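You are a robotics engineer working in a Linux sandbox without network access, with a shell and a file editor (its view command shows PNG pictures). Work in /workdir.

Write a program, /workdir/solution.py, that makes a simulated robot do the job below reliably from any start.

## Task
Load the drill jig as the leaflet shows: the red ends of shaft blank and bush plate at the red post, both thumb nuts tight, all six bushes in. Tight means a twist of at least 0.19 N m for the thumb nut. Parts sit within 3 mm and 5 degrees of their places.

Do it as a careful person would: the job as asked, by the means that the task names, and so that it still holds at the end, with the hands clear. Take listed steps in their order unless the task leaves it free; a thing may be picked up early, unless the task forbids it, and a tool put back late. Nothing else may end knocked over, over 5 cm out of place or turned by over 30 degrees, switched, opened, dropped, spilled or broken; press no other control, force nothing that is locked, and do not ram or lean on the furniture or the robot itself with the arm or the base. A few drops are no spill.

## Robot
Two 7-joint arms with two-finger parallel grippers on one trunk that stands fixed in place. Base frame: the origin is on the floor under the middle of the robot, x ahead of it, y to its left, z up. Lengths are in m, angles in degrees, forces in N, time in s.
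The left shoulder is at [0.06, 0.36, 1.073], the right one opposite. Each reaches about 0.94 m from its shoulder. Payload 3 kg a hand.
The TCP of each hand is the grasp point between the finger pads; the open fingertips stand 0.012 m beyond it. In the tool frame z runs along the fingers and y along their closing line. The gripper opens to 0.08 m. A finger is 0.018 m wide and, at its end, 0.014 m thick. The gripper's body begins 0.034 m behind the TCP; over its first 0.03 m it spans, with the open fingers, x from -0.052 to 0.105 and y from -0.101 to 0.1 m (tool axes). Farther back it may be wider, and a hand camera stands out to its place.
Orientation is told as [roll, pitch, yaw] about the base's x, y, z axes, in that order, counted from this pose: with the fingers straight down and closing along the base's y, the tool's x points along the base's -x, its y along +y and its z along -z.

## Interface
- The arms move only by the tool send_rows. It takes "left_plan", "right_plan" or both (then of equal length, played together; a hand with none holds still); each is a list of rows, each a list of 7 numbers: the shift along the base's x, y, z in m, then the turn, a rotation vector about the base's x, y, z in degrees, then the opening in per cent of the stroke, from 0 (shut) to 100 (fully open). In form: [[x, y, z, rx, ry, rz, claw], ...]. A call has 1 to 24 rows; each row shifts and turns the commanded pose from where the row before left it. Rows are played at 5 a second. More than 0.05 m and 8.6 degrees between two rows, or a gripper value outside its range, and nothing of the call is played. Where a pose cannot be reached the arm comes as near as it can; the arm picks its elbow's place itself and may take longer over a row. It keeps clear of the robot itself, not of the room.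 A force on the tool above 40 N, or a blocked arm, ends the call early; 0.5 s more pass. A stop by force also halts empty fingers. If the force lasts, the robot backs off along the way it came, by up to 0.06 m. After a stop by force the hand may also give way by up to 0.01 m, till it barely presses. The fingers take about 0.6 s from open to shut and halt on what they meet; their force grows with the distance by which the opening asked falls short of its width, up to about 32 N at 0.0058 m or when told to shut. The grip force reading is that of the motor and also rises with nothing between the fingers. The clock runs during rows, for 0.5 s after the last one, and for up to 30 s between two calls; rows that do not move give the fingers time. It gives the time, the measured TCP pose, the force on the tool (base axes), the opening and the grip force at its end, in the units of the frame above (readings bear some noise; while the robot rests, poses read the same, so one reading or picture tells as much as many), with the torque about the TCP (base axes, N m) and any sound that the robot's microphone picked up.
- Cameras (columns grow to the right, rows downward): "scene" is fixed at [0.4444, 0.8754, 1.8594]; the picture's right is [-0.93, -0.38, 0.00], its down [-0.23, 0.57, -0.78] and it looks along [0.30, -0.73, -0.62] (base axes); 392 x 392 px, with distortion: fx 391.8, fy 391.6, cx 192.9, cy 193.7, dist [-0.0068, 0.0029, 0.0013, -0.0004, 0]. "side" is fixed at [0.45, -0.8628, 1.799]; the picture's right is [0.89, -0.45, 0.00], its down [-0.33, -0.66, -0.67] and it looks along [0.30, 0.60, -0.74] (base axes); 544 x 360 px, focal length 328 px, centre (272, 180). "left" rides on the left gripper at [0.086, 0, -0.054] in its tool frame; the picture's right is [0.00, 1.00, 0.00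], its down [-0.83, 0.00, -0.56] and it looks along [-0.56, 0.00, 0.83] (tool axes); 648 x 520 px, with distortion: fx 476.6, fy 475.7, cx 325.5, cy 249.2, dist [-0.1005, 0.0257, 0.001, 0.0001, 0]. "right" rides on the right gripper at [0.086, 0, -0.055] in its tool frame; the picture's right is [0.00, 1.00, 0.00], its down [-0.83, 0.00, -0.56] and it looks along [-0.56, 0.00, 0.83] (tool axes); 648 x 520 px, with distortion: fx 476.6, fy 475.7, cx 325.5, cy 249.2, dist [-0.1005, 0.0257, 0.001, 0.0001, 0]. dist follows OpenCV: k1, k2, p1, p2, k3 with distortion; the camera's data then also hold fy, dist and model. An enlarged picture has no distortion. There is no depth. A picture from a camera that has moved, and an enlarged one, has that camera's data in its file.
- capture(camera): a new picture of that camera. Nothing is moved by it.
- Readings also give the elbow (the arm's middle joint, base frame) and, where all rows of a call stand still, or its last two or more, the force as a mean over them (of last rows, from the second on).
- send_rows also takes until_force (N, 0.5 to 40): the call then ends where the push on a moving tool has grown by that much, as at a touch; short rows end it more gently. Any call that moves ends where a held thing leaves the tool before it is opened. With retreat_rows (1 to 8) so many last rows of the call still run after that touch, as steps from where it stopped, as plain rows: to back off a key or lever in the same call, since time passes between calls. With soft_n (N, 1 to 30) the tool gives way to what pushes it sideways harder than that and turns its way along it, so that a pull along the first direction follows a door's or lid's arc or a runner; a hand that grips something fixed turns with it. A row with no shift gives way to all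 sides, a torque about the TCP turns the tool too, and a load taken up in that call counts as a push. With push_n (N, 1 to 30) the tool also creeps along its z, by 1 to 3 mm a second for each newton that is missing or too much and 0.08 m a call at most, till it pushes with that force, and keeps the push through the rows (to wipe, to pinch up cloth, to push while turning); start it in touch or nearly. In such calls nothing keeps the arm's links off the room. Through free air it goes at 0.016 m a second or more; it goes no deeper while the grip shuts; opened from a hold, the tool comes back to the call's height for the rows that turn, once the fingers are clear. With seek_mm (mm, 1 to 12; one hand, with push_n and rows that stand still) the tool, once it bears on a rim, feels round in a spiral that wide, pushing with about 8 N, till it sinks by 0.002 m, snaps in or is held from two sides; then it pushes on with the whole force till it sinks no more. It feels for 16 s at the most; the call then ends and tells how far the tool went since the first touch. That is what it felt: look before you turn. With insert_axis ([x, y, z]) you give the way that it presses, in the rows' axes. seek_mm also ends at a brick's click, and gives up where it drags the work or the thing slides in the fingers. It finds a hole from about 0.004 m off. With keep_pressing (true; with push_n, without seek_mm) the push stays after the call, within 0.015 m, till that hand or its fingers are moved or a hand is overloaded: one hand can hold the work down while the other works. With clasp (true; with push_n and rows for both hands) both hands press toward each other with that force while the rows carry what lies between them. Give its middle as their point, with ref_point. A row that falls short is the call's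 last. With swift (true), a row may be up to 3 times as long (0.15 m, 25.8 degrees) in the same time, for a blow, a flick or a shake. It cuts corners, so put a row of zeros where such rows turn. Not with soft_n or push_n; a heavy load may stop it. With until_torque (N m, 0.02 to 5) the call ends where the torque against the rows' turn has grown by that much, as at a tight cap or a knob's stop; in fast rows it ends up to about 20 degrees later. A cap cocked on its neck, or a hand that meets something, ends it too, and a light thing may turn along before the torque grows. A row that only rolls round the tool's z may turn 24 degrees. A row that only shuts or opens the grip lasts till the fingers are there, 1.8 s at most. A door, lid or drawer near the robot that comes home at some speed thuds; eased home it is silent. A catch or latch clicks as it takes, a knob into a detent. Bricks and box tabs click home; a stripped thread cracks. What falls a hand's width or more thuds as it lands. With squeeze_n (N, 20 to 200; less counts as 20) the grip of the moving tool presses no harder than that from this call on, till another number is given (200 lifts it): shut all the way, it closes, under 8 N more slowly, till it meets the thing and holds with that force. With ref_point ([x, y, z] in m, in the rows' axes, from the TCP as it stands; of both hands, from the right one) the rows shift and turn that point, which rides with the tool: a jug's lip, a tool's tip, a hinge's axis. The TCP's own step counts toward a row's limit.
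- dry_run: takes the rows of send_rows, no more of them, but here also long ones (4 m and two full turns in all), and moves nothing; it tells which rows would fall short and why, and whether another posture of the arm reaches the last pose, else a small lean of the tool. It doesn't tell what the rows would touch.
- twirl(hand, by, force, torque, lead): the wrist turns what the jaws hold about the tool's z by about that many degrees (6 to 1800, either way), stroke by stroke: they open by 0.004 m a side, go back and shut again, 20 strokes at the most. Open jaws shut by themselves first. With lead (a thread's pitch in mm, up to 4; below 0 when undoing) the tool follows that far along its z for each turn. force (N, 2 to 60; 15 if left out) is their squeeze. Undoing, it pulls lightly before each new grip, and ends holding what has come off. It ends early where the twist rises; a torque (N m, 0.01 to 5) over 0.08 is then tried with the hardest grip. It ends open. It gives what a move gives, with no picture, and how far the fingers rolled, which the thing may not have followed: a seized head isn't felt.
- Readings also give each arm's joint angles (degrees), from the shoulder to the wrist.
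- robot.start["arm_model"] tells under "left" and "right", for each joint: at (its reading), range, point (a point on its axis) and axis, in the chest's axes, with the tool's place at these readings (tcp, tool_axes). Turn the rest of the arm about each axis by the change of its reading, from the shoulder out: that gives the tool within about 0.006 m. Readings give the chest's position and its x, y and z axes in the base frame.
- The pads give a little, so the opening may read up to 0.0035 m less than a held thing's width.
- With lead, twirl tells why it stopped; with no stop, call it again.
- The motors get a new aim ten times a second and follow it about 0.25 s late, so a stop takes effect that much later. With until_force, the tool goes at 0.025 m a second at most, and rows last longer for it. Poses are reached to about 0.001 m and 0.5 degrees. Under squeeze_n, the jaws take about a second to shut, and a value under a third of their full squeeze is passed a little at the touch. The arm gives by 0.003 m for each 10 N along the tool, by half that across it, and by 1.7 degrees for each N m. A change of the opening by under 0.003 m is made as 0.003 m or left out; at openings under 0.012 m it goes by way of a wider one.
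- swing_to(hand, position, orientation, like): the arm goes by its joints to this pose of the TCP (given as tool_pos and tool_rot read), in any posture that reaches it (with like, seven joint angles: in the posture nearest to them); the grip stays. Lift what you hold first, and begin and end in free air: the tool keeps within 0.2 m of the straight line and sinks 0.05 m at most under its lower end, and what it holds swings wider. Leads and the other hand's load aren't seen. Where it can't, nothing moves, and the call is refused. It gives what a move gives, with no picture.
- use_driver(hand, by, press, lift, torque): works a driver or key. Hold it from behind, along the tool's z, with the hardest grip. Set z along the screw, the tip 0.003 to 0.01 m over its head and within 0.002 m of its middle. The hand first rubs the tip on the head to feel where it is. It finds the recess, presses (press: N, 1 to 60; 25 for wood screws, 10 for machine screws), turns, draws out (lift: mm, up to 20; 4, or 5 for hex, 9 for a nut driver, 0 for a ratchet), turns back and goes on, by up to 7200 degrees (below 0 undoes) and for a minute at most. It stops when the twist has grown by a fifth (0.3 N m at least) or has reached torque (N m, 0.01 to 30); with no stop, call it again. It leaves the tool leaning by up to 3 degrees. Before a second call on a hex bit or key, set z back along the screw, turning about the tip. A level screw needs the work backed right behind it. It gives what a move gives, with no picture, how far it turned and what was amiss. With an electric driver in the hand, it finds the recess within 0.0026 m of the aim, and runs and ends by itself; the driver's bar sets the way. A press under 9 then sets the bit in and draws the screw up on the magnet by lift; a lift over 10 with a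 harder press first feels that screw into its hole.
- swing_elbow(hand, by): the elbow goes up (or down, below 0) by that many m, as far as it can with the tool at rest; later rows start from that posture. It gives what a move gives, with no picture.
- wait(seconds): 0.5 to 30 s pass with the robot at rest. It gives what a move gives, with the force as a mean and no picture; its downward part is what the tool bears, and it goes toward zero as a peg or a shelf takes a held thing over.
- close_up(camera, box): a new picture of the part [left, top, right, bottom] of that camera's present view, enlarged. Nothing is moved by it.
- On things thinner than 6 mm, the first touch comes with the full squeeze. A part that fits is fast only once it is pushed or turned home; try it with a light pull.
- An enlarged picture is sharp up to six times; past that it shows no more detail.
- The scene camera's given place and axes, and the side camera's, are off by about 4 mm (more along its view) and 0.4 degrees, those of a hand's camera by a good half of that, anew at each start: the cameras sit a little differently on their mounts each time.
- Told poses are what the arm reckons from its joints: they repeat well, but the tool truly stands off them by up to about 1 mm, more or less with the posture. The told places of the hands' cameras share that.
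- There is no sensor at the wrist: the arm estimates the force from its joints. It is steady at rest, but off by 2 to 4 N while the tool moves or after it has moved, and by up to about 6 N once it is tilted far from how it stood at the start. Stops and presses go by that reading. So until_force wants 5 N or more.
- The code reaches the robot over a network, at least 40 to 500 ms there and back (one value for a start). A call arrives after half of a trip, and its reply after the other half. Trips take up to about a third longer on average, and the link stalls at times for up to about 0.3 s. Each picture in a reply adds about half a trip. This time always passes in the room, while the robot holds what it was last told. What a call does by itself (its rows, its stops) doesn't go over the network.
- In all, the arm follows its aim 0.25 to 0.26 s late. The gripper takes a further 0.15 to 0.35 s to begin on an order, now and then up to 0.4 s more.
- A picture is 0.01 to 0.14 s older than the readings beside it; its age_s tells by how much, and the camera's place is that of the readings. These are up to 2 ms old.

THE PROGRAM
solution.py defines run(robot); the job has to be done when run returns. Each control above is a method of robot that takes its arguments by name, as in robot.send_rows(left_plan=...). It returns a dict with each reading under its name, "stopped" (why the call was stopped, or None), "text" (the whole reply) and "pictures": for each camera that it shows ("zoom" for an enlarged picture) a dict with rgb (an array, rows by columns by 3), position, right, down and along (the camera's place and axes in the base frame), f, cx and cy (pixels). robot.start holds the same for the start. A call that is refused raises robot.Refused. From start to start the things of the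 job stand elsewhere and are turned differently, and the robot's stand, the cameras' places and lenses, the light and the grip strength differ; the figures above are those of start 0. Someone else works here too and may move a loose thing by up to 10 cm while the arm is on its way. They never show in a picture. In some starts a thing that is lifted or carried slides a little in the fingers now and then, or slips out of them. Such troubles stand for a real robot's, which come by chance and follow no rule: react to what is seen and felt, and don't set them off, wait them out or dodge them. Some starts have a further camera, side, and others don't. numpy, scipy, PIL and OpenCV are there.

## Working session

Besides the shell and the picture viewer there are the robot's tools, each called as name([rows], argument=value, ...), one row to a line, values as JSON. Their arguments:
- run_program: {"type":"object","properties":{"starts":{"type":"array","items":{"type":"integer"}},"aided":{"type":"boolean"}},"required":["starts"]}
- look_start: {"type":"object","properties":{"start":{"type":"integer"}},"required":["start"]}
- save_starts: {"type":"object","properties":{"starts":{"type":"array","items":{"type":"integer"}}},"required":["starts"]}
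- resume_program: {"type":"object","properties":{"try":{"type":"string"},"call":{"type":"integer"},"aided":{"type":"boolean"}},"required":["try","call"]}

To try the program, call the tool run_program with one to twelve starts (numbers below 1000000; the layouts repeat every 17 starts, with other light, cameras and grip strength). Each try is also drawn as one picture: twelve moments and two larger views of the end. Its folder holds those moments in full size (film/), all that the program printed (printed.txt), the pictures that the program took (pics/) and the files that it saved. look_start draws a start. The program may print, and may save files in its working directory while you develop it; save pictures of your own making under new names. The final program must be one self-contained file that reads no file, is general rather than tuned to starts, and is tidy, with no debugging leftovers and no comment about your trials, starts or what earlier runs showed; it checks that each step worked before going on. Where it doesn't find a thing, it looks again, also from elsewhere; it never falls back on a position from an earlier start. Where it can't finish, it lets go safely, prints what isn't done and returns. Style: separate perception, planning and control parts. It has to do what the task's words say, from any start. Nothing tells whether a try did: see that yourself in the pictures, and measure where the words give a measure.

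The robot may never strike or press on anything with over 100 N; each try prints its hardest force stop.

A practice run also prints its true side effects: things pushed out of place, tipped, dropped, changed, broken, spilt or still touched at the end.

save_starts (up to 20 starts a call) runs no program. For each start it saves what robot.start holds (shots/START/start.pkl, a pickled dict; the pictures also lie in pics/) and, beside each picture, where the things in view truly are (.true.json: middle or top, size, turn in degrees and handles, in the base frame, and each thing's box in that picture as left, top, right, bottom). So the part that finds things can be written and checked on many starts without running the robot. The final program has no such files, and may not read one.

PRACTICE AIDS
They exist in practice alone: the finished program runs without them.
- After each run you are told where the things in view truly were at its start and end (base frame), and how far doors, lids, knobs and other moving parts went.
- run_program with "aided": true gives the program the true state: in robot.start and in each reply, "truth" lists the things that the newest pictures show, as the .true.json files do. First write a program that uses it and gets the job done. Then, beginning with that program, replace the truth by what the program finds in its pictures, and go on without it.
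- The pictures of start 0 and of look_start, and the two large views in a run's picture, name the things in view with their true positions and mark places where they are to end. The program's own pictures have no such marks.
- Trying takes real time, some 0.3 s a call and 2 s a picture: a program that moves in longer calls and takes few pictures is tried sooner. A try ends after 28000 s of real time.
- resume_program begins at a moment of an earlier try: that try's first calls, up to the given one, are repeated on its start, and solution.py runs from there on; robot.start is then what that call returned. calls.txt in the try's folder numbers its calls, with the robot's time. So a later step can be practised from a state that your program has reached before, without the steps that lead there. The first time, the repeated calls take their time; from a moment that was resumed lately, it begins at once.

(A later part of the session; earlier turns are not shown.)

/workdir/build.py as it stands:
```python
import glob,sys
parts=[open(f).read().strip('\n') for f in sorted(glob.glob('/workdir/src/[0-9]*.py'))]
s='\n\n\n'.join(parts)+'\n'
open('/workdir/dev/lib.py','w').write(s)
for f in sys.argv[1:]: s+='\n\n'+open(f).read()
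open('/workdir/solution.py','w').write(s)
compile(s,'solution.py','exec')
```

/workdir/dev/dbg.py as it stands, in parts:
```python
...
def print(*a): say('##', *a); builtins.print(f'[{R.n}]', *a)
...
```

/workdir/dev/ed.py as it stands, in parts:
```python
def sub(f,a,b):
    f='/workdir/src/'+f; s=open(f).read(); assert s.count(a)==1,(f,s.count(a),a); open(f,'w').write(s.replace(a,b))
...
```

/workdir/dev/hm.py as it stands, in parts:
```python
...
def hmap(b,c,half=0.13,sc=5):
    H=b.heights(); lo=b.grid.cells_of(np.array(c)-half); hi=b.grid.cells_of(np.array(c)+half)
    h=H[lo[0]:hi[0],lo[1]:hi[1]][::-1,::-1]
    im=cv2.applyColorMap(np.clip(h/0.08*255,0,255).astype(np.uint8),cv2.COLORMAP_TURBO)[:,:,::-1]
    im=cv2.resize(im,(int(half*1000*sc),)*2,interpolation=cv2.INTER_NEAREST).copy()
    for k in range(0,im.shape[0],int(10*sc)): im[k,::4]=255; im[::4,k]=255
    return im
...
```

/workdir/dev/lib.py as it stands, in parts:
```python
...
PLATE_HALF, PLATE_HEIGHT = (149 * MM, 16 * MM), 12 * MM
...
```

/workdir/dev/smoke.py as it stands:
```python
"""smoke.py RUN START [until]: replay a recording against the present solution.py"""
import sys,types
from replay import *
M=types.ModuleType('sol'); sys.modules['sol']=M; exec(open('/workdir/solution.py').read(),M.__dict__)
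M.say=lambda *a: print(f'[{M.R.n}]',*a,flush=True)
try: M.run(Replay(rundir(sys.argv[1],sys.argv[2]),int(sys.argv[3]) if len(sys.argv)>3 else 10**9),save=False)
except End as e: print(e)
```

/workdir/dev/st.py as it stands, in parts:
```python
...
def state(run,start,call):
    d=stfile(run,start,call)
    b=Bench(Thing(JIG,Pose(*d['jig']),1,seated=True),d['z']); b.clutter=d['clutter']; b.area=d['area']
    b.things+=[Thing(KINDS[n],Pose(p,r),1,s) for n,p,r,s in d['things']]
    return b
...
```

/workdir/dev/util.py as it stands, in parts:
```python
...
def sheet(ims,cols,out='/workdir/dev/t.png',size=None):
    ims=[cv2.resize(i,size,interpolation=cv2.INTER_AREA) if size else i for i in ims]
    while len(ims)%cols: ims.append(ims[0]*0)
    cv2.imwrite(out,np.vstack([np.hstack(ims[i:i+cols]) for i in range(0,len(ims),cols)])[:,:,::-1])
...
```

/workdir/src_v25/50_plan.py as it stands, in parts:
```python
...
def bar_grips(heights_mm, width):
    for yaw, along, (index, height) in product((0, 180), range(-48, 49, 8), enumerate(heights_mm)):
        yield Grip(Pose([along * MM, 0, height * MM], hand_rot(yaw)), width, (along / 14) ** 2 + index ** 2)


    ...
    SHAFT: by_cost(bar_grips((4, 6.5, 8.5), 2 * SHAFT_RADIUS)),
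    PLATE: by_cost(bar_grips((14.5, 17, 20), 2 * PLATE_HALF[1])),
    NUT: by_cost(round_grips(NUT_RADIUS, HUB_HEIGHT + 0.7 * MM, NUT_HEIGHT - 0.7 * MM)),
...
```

```bash
cd /workdir; for d in runs/*_start4 runs/*_start21 runs/*_start38; do [ -f $d/trace.txt ] && (echo $d; grep "PLAN bush plate\|no room\|take gap 3[12]" $d/trace.txt | cut -c1-260); done; cat dev/replay.py; cat dev/hm.py | head -40
```

```text
runs/018_start4
runs/019_start4
[164 p52 342s] PLAN bush plate [ 566.5 -209.6  805.7] up 1.00 s0.82 err [ 0.5  0.4 -0.3] tilt 0 yaw -88.0 :: c4.0 g4.0 sw0 firm 1 seat 0 room4 sh0 pick [92.  0.] place [90.  0.] tool [ 0. 20.]
[173 p54 359s] take gap 31.8 hold [-0.2  0.  20.3] [ -0.   -0.2 180. ] joints [  4.7  18.5  11.3 131.8  -7.4  30.3 -69.7] 
[214 p71 447s] ## bush plate: the hand has no room at the bush plate
[219 p73 454s] ## bush plate: the hand has no room at the bush plate
[224 p75 461s] ## bush plate: the hand has no room at the bush plate
[229 p77 468s] ## bush plate: the hand has no room at the bush plate
[235 p79 475s] ## bush plate: the hand has no room at the bush plate
[240 p81 482s] ## bush plate: the hand has no room at the bush plate
[245 p83 488s] ## bush plate: the hand has no room at the bush plate
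[250 p85 495s] ## bush plate: the hand has no room at the bush plate
runs/020_start4
runs/023_start38
[247 p73 756s] PLAN bush plate [ 566.1 -209.7  805.6] up 1.00 s0.91 err [ 0.1  0.3 -0.4] tilt 0 yaw -88.0 :: c4.0 g4.0 sw0 firm 1 seat 0 room4 sh0 pick [92.  0.  0.] place [90.  0.  0.] tool [ 0. 20.]
[260 p75 783s] take gap 31.9 hold [-0.1  0.  19.6] [  0.   -0.1 180. ] joints [-33.8  27.6  48.2 130.1 -36.3  36.  -50.2] 
[602 p160 2007s] ## Setback: the hand has no room at the drill bush.
import pickle,glob,sys,cv2,numpy as np
def rundir(run,start=None): return glob.glob(f'/workdir/runs/{int(run):03d}_start{start if start is not None else "*"}')[0]
def records(d):
    out=[]
    with open(d+'/rec.pkl','rb') as f:
        while True:
            try: out.append(pickle.load(f))
            except EOFError: return out
def picfiles(d):
    fs=[f for f in glob.glob(d+'/pics/*.png') if not f.split('/')[-1].startswith('000_')]
    return sorted(fs,key=lambda f:int(f.split('/')[-1].split('_')[0]))
class End(BaseException): pass
class Replay:
    class Refused(Exception): pass
    def __init__(s,d,until=10**9):
        s.rec=records(d); s.start=s.rec[0][2]; s.i=0; s.until=until
        n=sum(bool(r[2].get('pictures')) for r in s.rec[1:]); s.files=picfiles(d)[-n:]; s.k=0
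    def __getattr__(s,name):
        def g(**kw):
            s.i+=1
            if s.i>=len(s.rec) or s.i>s.until: raise End('end of record')
            n,k,d=s.rec[s.i]
            if n!=name: raise End(f'diverged at {s.i}: {name} vs {n}')
            d=dict(d)
            if d.get('pictures'):
                d['pictures']={c:dict(p,rgb=cv2.imread(s.files[s.k])[:,:,::-1].copy()) for c,p in d['pictures'].items()}; s.k+=1
            return d
        return g
from p2 import *
def hmap(b,c,half=0.13,sc=5):
    H=b.heights(); lo=b.grid.cells_of(np.array(c)-half); hi=b.grid.cells_of(np.array(c)+half)
    h=H[lo[0]:hi[0],lo[1]:hi[1]][::-1,::-1]
    im=cv2.applyColorMap(np.clip(h/0.08*255,0,255).astype(np.uint8),cv2.COLORMAP_TURBO)[:,:,::-1]
    im=cv2.resize(im,(int(half*1000*sc),)*2,interpolation=cv2.INTER_NEAREST).copy()
    for k in range(0,im.shape[0],int(10*sc)): im[k,::4]=255; im[::4,k]=255
    return im
if __name__=='__main__':
    ims=[]
    for a in sys.argv[1:]:
        s,x,y=map(int,a.split(',')); b=bench(s+17); ims.append(hmap(b,b.jig.pose.pos[:2]+[x*MM,y*MM],0.12))
    sheet(ims,2)
```

```bash
cd /workdir; grep -h "PLAN bush plate" runs/02[3-6]_*/trace.txt | sed 's/.*:: //' | awk '{print $1,$2,$8,$9,$(NF-1),$NF}' | sort | uniq -c | sort -k2 | head -60; sed -n 240,262p runs/027_start55/calls.txt | cut -c1-200
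```

```text
      1 c0.5 g0.0 room4 sh0 0. 14.5]
      7 c1.0 g1.0 room4 sh0 0. 17.]
      5 c1.5 g1.0 room4 sh0 0. 17.]
      1 c1.8 g1.0 room4 sh0 0. 17.]
      1 c1.9 g1.3 room4 sh0 8. 17.]
      2 c1.9 g1.3 room4 sh0 [-8. 17.]
      1 c3.0 g1.0 room4 sh0 0. 17.]
      3 c4.0 g4.0 room4 sh0 0. 20.]
      1 c4.2 g1.0 room4 sh0 0. 17.]
240 688.3 s capture
241 690.9 s send_rows
242 692.1 s send_rows
243 693.2 s send_rows
244 694.3 s send_rows
245 697.0 s send_rows
246 697.2 s capture
247 699.1 s send_rows
248 701.1 s send_rows
249 704.4 s send_rows
250 704.7 s capture
251 706.6 s send_rows
252 707.7 s send_rows
253 708.8 s send_rows
254 709.9 s send_rows
255 711.0 s send_rows
256 715.0 s send_rows
257 721.6 s send_rows
258 723.1 s send_rows
259 725.3 s send_rows
260 725.5 s capture
261 730.2 s send_rows
262 730.5 s close_up
```

```bash
cd /workdir; for f in runs/02[0-7]_*/printed.txt; do n=$(grep -c "no room" $f); [ $n -gt 0 ] && echo "$f $n $(grep 'no room' $f | sed 's/.*at the//' | sort | uniq -c | tr '\n' ' ')"; done; cat dev/p2.py; cat dev/drops.py; ls runs/026_start45
```

```text
runs/020_start3/printed.txt 1       1  drill bush. 
runs/022_start39/printed.txt 2       2  thumb nut. 
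runs/023_start35/printed.txt 1       1  drill bush. 
runs/023_start38/printed.txt 1       1  drill bush. 
runs/025_start50/printed.txt 7       2  drill bush.       5  vee block. 
runs/026_start45/printed.txt 11      11  drill bush. 
runs/027_start55/printed.txt 3       3  bush plate. 
from util import *; import sys,time,pickle
KINDS={k.name:k for k in (JIG,RACK,PLATE,SHAFT,VEE,NUT,BUSH,CRADLE,STAND)}
def bench(s):
    d=pickle.load(open(f'/workdir/dev/bench{s}.pkl','rb'))
    b=Bench(Thing(JIG,Pose(*d['jig']),1,seated=True),d['z']); b.clutter=d['clutter']; b.area=d['area']
    b.things+=[Thing(KINDS[n],Pose(p,r),1) for n,p,r in d['things']]
    return b
R=Reach(np.array([.06,-.36,1.073]))
def desc(t):
    if t is None: return 'NONE'
    return 'c%.1f g%.1f sw%.0f seat %s room%.0f sh%.0f pick %s place %s'%(t.cost,t.grip.cost,t.grip.sweep*1000,t.seat and round(t.seat.pos[0]*1000),t.room*1000,t.short*1000,np.round(hand_angles(t.pick.rot)),np.round(hand_angles((t.target@t.grip.tool).rot)))
def run(s):
    b=bench(s); J=b.jig.pose
    def say(tag,th,t,t0): print(f'{s-17} {tag} {th.kind.name:11s} at {np.round((th.middle-J.pos)*1000)[:2]} up {th.pose.rot[2,2]:.1f} {desc(t)} {time.time()-t0:.0f}s',flush=True)
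    for step in STEPS[3:]:
        for th in b.loose(step.kind):
            t0=time.time(); t=Planner(b,R,th).early_move(step)
            if t: say('EARLY',th,t,t0); th.pose=t.target
    for step in STEPS:
        seats=list(step.seats)
        for th in sorted(b.loose(step.kind),key=lambda t:(t.upright,abs(J.local(t.middle)[1])+max(abs(J.local(t.middle)[0])-.15,0) if t.kind is not BUSH else -t.middle[2])):
            for k in range(3):
                t0=time.time(); t=Planner(b,R,th).next_move(step,seats)
                if t is None or t.cost>float(sys.argv[1]) or k or t.seat is None: say('',th,t,t0)
                if t is None: break
                th.pose=t.target
                if t.seat: th.seated=True; seats.remove(t.seat); break
if __name__=='__main__':
    for s in map(int,sys.argv[2:]): run(s+17)
import re,sys,glob
for f in sorted(glob.glob(f'/workdir/runs/{int(sys.argv[1]):03d}_start{sys.argv[2] if len(sys.argv)>2 else "*"}/trace.txt')):
    L=open(f).read().split('\n'); print(f.split('/')[-2], L[-2][-30:])
    for i,l in enumerate(L):
        if '## Setback' in l:
            d=[x for x in L[max(0,i-3):i] if 'DROP' in x]; out=l.split(']')[0][1:]+' '+l.split('Setback: the ')[-1][:26]
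            if d: out+=' @'+' '.join(v.split('.')[0] for v in d[0].split('[')[2].split(']')[0].split())
            n=s=0
            for x in L[i+1:]:
                if '## Setback' in x: break
                if 'remap' in x: s+=1
                if 'recognise' in x:
                    m=re.search(r'-> \w+ \w+ \[([^\]]*)\] up (\S+) s(\S+) (?:err \[([^\]]*)\])?.*col (\S+)',x)
                    if m: out+=f" | sv{s} x{n} [{' '.join(v.split('.')[0] for v in m[1].split())}] up{m[2]} s{m[3]} e{max(abs(float(v)) for v in (m[4] or '0').split())} c{m[5]}"
                    else: n+=1
                if 'PLAN' in x: out+=' :: '+re.search(r':: (\S+)',x)[1]+(' aside' if 'seat None' in x else ''); break
            print('  ',out)
calls.txt
film
film.png
pics
printed.txt
rec.pkl
solution.py
st_1015.pkl
st_1192.pkl
st_1377.pkl
st_148.pkl
st_1563.pkl
st_1718.pkl
st_1869.pkl
st_2022.pkl
st_2190.pkl
st_2357.pkl
st_2498.pkl
st_2656.pkl
st_268.pkl
st_364.pkl
st_672.pkl
st_712.pkl
st_789.pkl
st_829.pkl
trace.txt
```

```bash
cd /workdir/dev; python3 - <<'E'
from ed import *
sub('50_plan.py','bar_grips((14.5, 17, 20), 2 * PLATE_HALF[1])','bar_grips((14.5, 17, 20, 21), 2 * PLATE_HALF[1])')
E
cd ..; python3 build.py; cd dev; python3 drops.py 26 45 | cut -c1-260 | head -20; cat > t45.py <<'E'
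from st import *
b=state(26,45,1015)
for t in b.things: print(t.kind.name,(t.middle*1000).round(),t.seated)
b2=state(26,45,1015)
from hm import hmap
sheet([hmap(b,[0.676,-0.066],0.07,6)],1)
E
python3 t45.py; grep -n "no room" -B3 ../runs/026_start45/trace.txt | head -12 | cut -c1-220
```

```text
026_start45 02 p1052 10977s] end, cpu 6304
   113 p41 286s vee block was thrown. @550 -512 966 | sv1 x1 [493 -429 815] up1.00 s0.94 e0.4 c0.98 :: c4.7
   236 p72 524s thumb nut was thrown. @634 -490 969 | sv1 x1 [609 -479 807] up-1.00 s0.86 e0.7 c0.87 :: c23.6 aside
   330 p99 747s thumb nut was thrown. @591 -536 933 | sv1 x1 [565 -523 807] up-1.00 s0.81 e0.4 c0.89 :: c0.5
   526 p138 1487s drill bush was thrown. @601 -89 995 | sv0 x0 [602 -89 807] up0.00 s0.91 e0.4 c0.85 :: c10.9 aside
   638 p158 1780s drill bush was thrown. @597 -93 993 | sv1 x3 [676 -66 807] up0.02 s0.93 e0.4 c0.91
   684 p179 1898s hand has no room at the dr | sv1 x0 [676 -66 807] up0.00 s0.88 e0.3 c0.88 :: c0.7
   759 p202 2068s hand has no room at the dr | sv1 x2 [676 -65 807] up0.00 s0.83 e0.7 c0.89
   801 p221 2215s hand has no room at the dr | sv1 x1 [676 -66 807] up0.00 s0.88 e0.3 c0.88 | sv1 x3 [761 -11 808] up0.00 s0.80 e0.7 c0.79 :: c42.3 aside
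   1532 p508 5482s hand has no room at the dr | sv1 x4 [676 -65 807] up0.00 s0.86 e0.6 c0.89
   1689 p574 6148s hand has no room at the dr | sv1 x2 [676 -65 807] up0.00 s0.86 e0.2 c0.90
   1840 p640 6774s hand has no room at the dr | sv1 x1 [676 -65 807] up0.00 s0.87 e0.4 c0.89
   1992 p707 7435s hand has no room at the dr | sv1 x4 [676 -65 807] up0.00 s0.88 e0.6 c0.90
   2162 p780 8194s hand has no room at the dr | sv1 x2 [676 -65 807] up0.00 s0.86 e0.4 c0.90
   2327 p849 8916s hand has no room at the dr | sv1 x2 [676 -66 807] up0.00 s0.89 e0.3 c0.90
   2469 p913 9541s hand has no room at the dr | sv1 x1 [676 -65 808] up0.00 s0.88 e0.2 c0.91
   2627 p981 10223s hand has no room at the dr | sv1 x1 [676 -66 807] up0.00 s0.83 e0.4 c0.91
jig [ 672. -230.  808.] True
roller stand [ 792. -412.  800.] False
vee block [ 672. -284.  825.] True
shaft blank [ 672. -230.  838.] True
cradle [ 524. -230.  800.] False
bush plate [ 672. -230.  849.] True
thumb nut [ 672. -364.  862.] True
drill bush [ 672. -182.  855.] True
drill bush [ 672. -263.  855.] True
drill bush [661. -59. 810.] False
drill bush [ 672. -155.  855.] True
vee block [ 672. -168.  825.] True
thumb nut [672. -96. 862.] True
drill bush [ 672. -209.  855.] True
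drill bush [676. -66. 808.] False
drill bush [ 581. -102.  807.] False
rack [620.  -8. 807.] False
171-[676 p175 1855s] recognise drill bush guess [ 645.7 -150.   825.8] -> None err [-26.3   5.  -29.2] tilt 0 yaw -90.0 (18s)
172-[680 p177 1879s] recognise drill bush guess [ 675.7 -108.   879.8] -> None err [ 3.7 47.  24.8] tilt 0 yaw -90.0 (13s)
173-[684 p179 1898s] recognise drill bush guess [681.7 -64.  810.8] -> drill bush [676.3 -66.  807.6] up 0.02 s0.93 err [ 0.3  0.  -0.4] tilt 90 yaw 90.0 col 0.91 (20s)
174:[684 p179 1898s] ## Setback: the hand has no room at the drill bush.
--
190-[750 p201 2056s] correction [ 0.2 -0.1  0.5] yaw 0.10 
191-[756 p201 2065s] insert off goal [-0.3 -0.1  0.5] F [-2.5  0.9  5.1] 
192-[759 p202 2068s] is_seated True err [-0.   0.9  0.3] tilt 0 yaw 85.0 
193:[759 p202 2068s] ## Setback: the hand has no room at the drill bush.
--
195-[793 p217 2163s] recognise drill bush guess [665.7 -96.  873.8] -> None err [-6.3 59.  18.8] tilt 0 yaw -90.0 (20s)
196-[797 p219 2189s] recognise drill bush guess [ 645.7 -164.   825.8] -> None err [-26.3  -9.  -29.2] tilt 0 yaw -90.0 (19s)
```

View /workdir/dev/t.png

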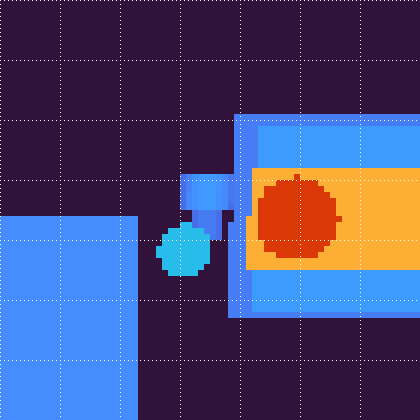

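```bash
cd /workdir/dev; grep -n "recognise drill bush.*-> drill bush \[66[0-9]" ../runs/026_start45/trace.txt | cut -c1-200 | head -5; grep -n "PLAN drill bush \[66" ../runs/026_start45/trace.txt | cut -c1-260; grep -c . ../runs/026_start45/trace.txt; sed -n 163,170p ../runs/026_start45/trace.txt | cut -c1-200
```

```text
12:[67 p31 164s] recognise drill bush guess [659.7 -58.  809.8] -> drill bush [661.  -58.8 809.9] up 1.00 s0.90 err [ 0.   0.2 -0.1] tilt 0 yaw 25.0 col 0.83 
589
[623 p156 1744s] PLAN drill bush [744.   95.1 810.1] up 1.00 s0.94 err [0.  0.1 0.1] tilt 0 yaw -123.0 :: c15.4 g3.8 sw0 firm 1 seat 33 room4 sh0 pick [-10. -21.   0.] place [-10. -21.  -0.] tool [ 2.
[625 p157 1749s] again 1 drill bush [743.7  95.6 810.5] up 1.00 s0.92 err [-0.3  0.6  0.5] tilt 0 yaw -123.0
[631 p158 1759s] take gap 14.8 hold [10.9 -0.  24.5] [180. -21. 180.] joints [ 34.4  60.1   2.2  60.7 -23.3  46.4  59.7] 
[634 p158 1769s] DROP drill bush [597.  -93.6 993.9] tilt 102
[635 p158 1771s] send_rows {} heard: thud z 988.9
[638 p158 1780s] ## Setback: the drill bush was thrown.
[644 p160 1790s] recognise drill bush guess [597.  -93.6 809.8] -> None err [-79.  -27.6   1.8] tilt 90 yaw 90.0 (12s)
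[672 p173 1842s] remap 13 views (4s)
```

```bash
cd /workdir; for d in runs/0{19,20,21,22,23,24,25,26,27}_*; do inj=""; grep -q "DROP" $d/solution.py && inj="INJ"; s=$(grep -h "slipped\|no longer\|shifted\|slid" $d/printed.txt | sed 's/Setback: the //; s/ out of the fingers.//' | cut -c1-50 | tr '\n' ';'); [ -n "$s" ] && echo "$(basename $d) $inj $s"; done | cut -c1-230; ls runs | cut -c1-3 | uniq -c | tail -10 | tr '\n' ' '
```

```text
019_start1  [115 p43] vee block: the vee block slipped out of ;[127 p48] vee block: the vee block is no longer th;[225 p70] bush plate: the bush plate slipped out o;
019_start13  [109 p42] vee block: the vee block slipped out of ;[551 p131] drill bush: the drill bush has slid too;[573 p135] drill bush: the drill bush slipped out ;
019_start14  [205 p64] bush plate: the bush plate is no longer ;
019_start4  [95 p38] drill bush: the drill bush slipped out of;[174 p54] bush plate: the bush plate slipped out o;
020_start10  [76] vee block is no longer there.;
020_start11  [114] vee block slipped;
020_start12  [79] vee block is no longer there.;
020_start13  [88] drill bush slipped;[212] shaft blank slipped;
020_start3  [376] drill bush is no longer there.;[487] drill bush is no longer there.;[515] drill bush is no longer there.;
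020_start4  [133] vee block slipped;
021_start41 INJ [118] vee block slipped;[135] shaft blank slipped;
022_start34 INJ [90] vee block slipped;[111] vee block slipped;[128] vee block slipped;[195] thumb nut slipped;[341] drill bush slipped;[386] drill bush slipped;[407] drill bush slipped;
022_start36 INJ [124] shaft blank slipped;[198] bush plate slipped;[244] bush plate slipped;[367] drill bush slipped;[409] drill bush slipped;[460] drill bush slipped;
022_start39 INJ [87] vee block slipped;[123] vee block slipped;[188] thumb nut slipped;[306] thumb nut slipped;[366] drill bush slipped;[435] drill bush slipped;[459] drill bush slipped;
022_start40 INJ [81] vee block is no longer there.;[137] vee block slipped;[178] shaft blank slipped;[219] shaft blank slipped;[475] drill bush slipped;[493] drill bush slipped;[555] drill bush slipped;[626] drill bush slipped;
022_start41 INJ [100] vee block slipped;[122] vee block slipped;[140] shaft blank slipped;
022_start43 INJ [85] vee block slipped;[175] shaft blank slipped;[237] bush plate slipped;[284] bush plate slipped;[330] thumb nut slipped;[514] drill bush slipped;
023_start35 INJ [149] shaft blank slipped;[392] drill bush slipped;[427] drill bush is no longer there.;[588] drill bush has slid too far in the fingers.;[611] drill bush has slid too far in the fingers.;[694] drill bush slipped;[
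023_start37 INJ [115] vee block slipped;[182] bush plate slipped;
023_start38 INJ [124] vee block slipped;[183] vee block slipped;[202] vee block slipped;[262] bush plate slipped;[466] drill bush slipped;[544] drill bush slipped;[596] drill bush slipped;
023_start42 INJ [109] vee block slipped;[185] vee block slipped;[201] vee block slipped;[297] shaft blank slipped;[363] bush plate slipped;[404] thumb nut slipped;[459] thumb nut slipped;
023_start45 INJ [89] vee block slipped;[107] vee block slipped;[160] vee block slipped;[328] shaft blank slipped;[370] shaft blank slipped;[433] bush plate slipped;[478] bush plate slipped;[669] drill bush slipped;[723] drill bush
023_start46 INJ [110] vee block slipped;[165] vee block slipped;[183] vee block slipped;[300] thumb nut slipped;[485] drill bush slipped;
023_start47 INJ [209] thumb nut slipped;[300] drill bush slipped;[317] drill bush slipped;[465] drill bush slipped;
023_start49 INJ [77] vee block is no longer there.;[169] shaft blank slipped;[210] shaft blank slipped;[405] drill bush slipped;[583] drill bush slipped;
024_start44 INJ [85] vee block slipped;[117] vee block slipped;[402] thumb nut slipped;
024_start48 INJ [546] drill bush slipped;
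024_start50 INJ [621] drill bush slipped;
024_start51 INJ [168] vee block is no longer there.;[208] vee block slipped;[273] vee block slipped;[1191] drill bush slipped;
025_start41 INJ [175] thumb nut is no longer there.;[222] thumb nut slipped;[545] drill bush slipped;
025_start48 INJ [109] drill bush slipped;[151] vee block slipped;[316] thumb nut slipped;
025_start50 INJ [166] vee block slipped;[461] shaft blank slipped;[637] thumb nut slipped;[755] thumb nut slipped;[903] drill bush is no longer there.;[1371] drill bush is no longer there.;
025_start51 INJ [221] thumb nut slipped;[308] thumb nut slipped;[406] thumb nut slipped;
026_start37 INJ [314] thumb nut is no longer there.;
026_start48 INJ [141] vee block is no longer there.;[319] thumb nut has shifted.;[450] thumb nut slipped;
027_start53  vee block slipped;
027_start54  vee block is no longer there.;vee block slipped;
027_start57  vee block slipped;shaft blank slipped;
      7 018       8 019      12 020       6 021       6 022       8 023       4 024       4 025       4 026       6 027 
```

```bash
cd /workdir; python3 build.py dev/dbg.py; cd dev; timeout 300 python3 smoke.py 26 48 60 2>&1 | tail -3 | cut -c1-200
```

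```text
[55] recognise drill bush guess [575.5  19.2 809.6] -> drill bush [576.5  18.7 809.3] up 1.00 s0.97 err [-0.5  0.7 -0.7] tilt 0 yaw 141.0 col 0.80 
[59] recognise drill bush guess [657.5  29.2 809.6] -> drill bush [657.2  29.7 809.6] up 1.00 s0.96 err [-0.8  0.7 -0.4] tilt 0 yaw 35.0 col 0.78 
end of record
```

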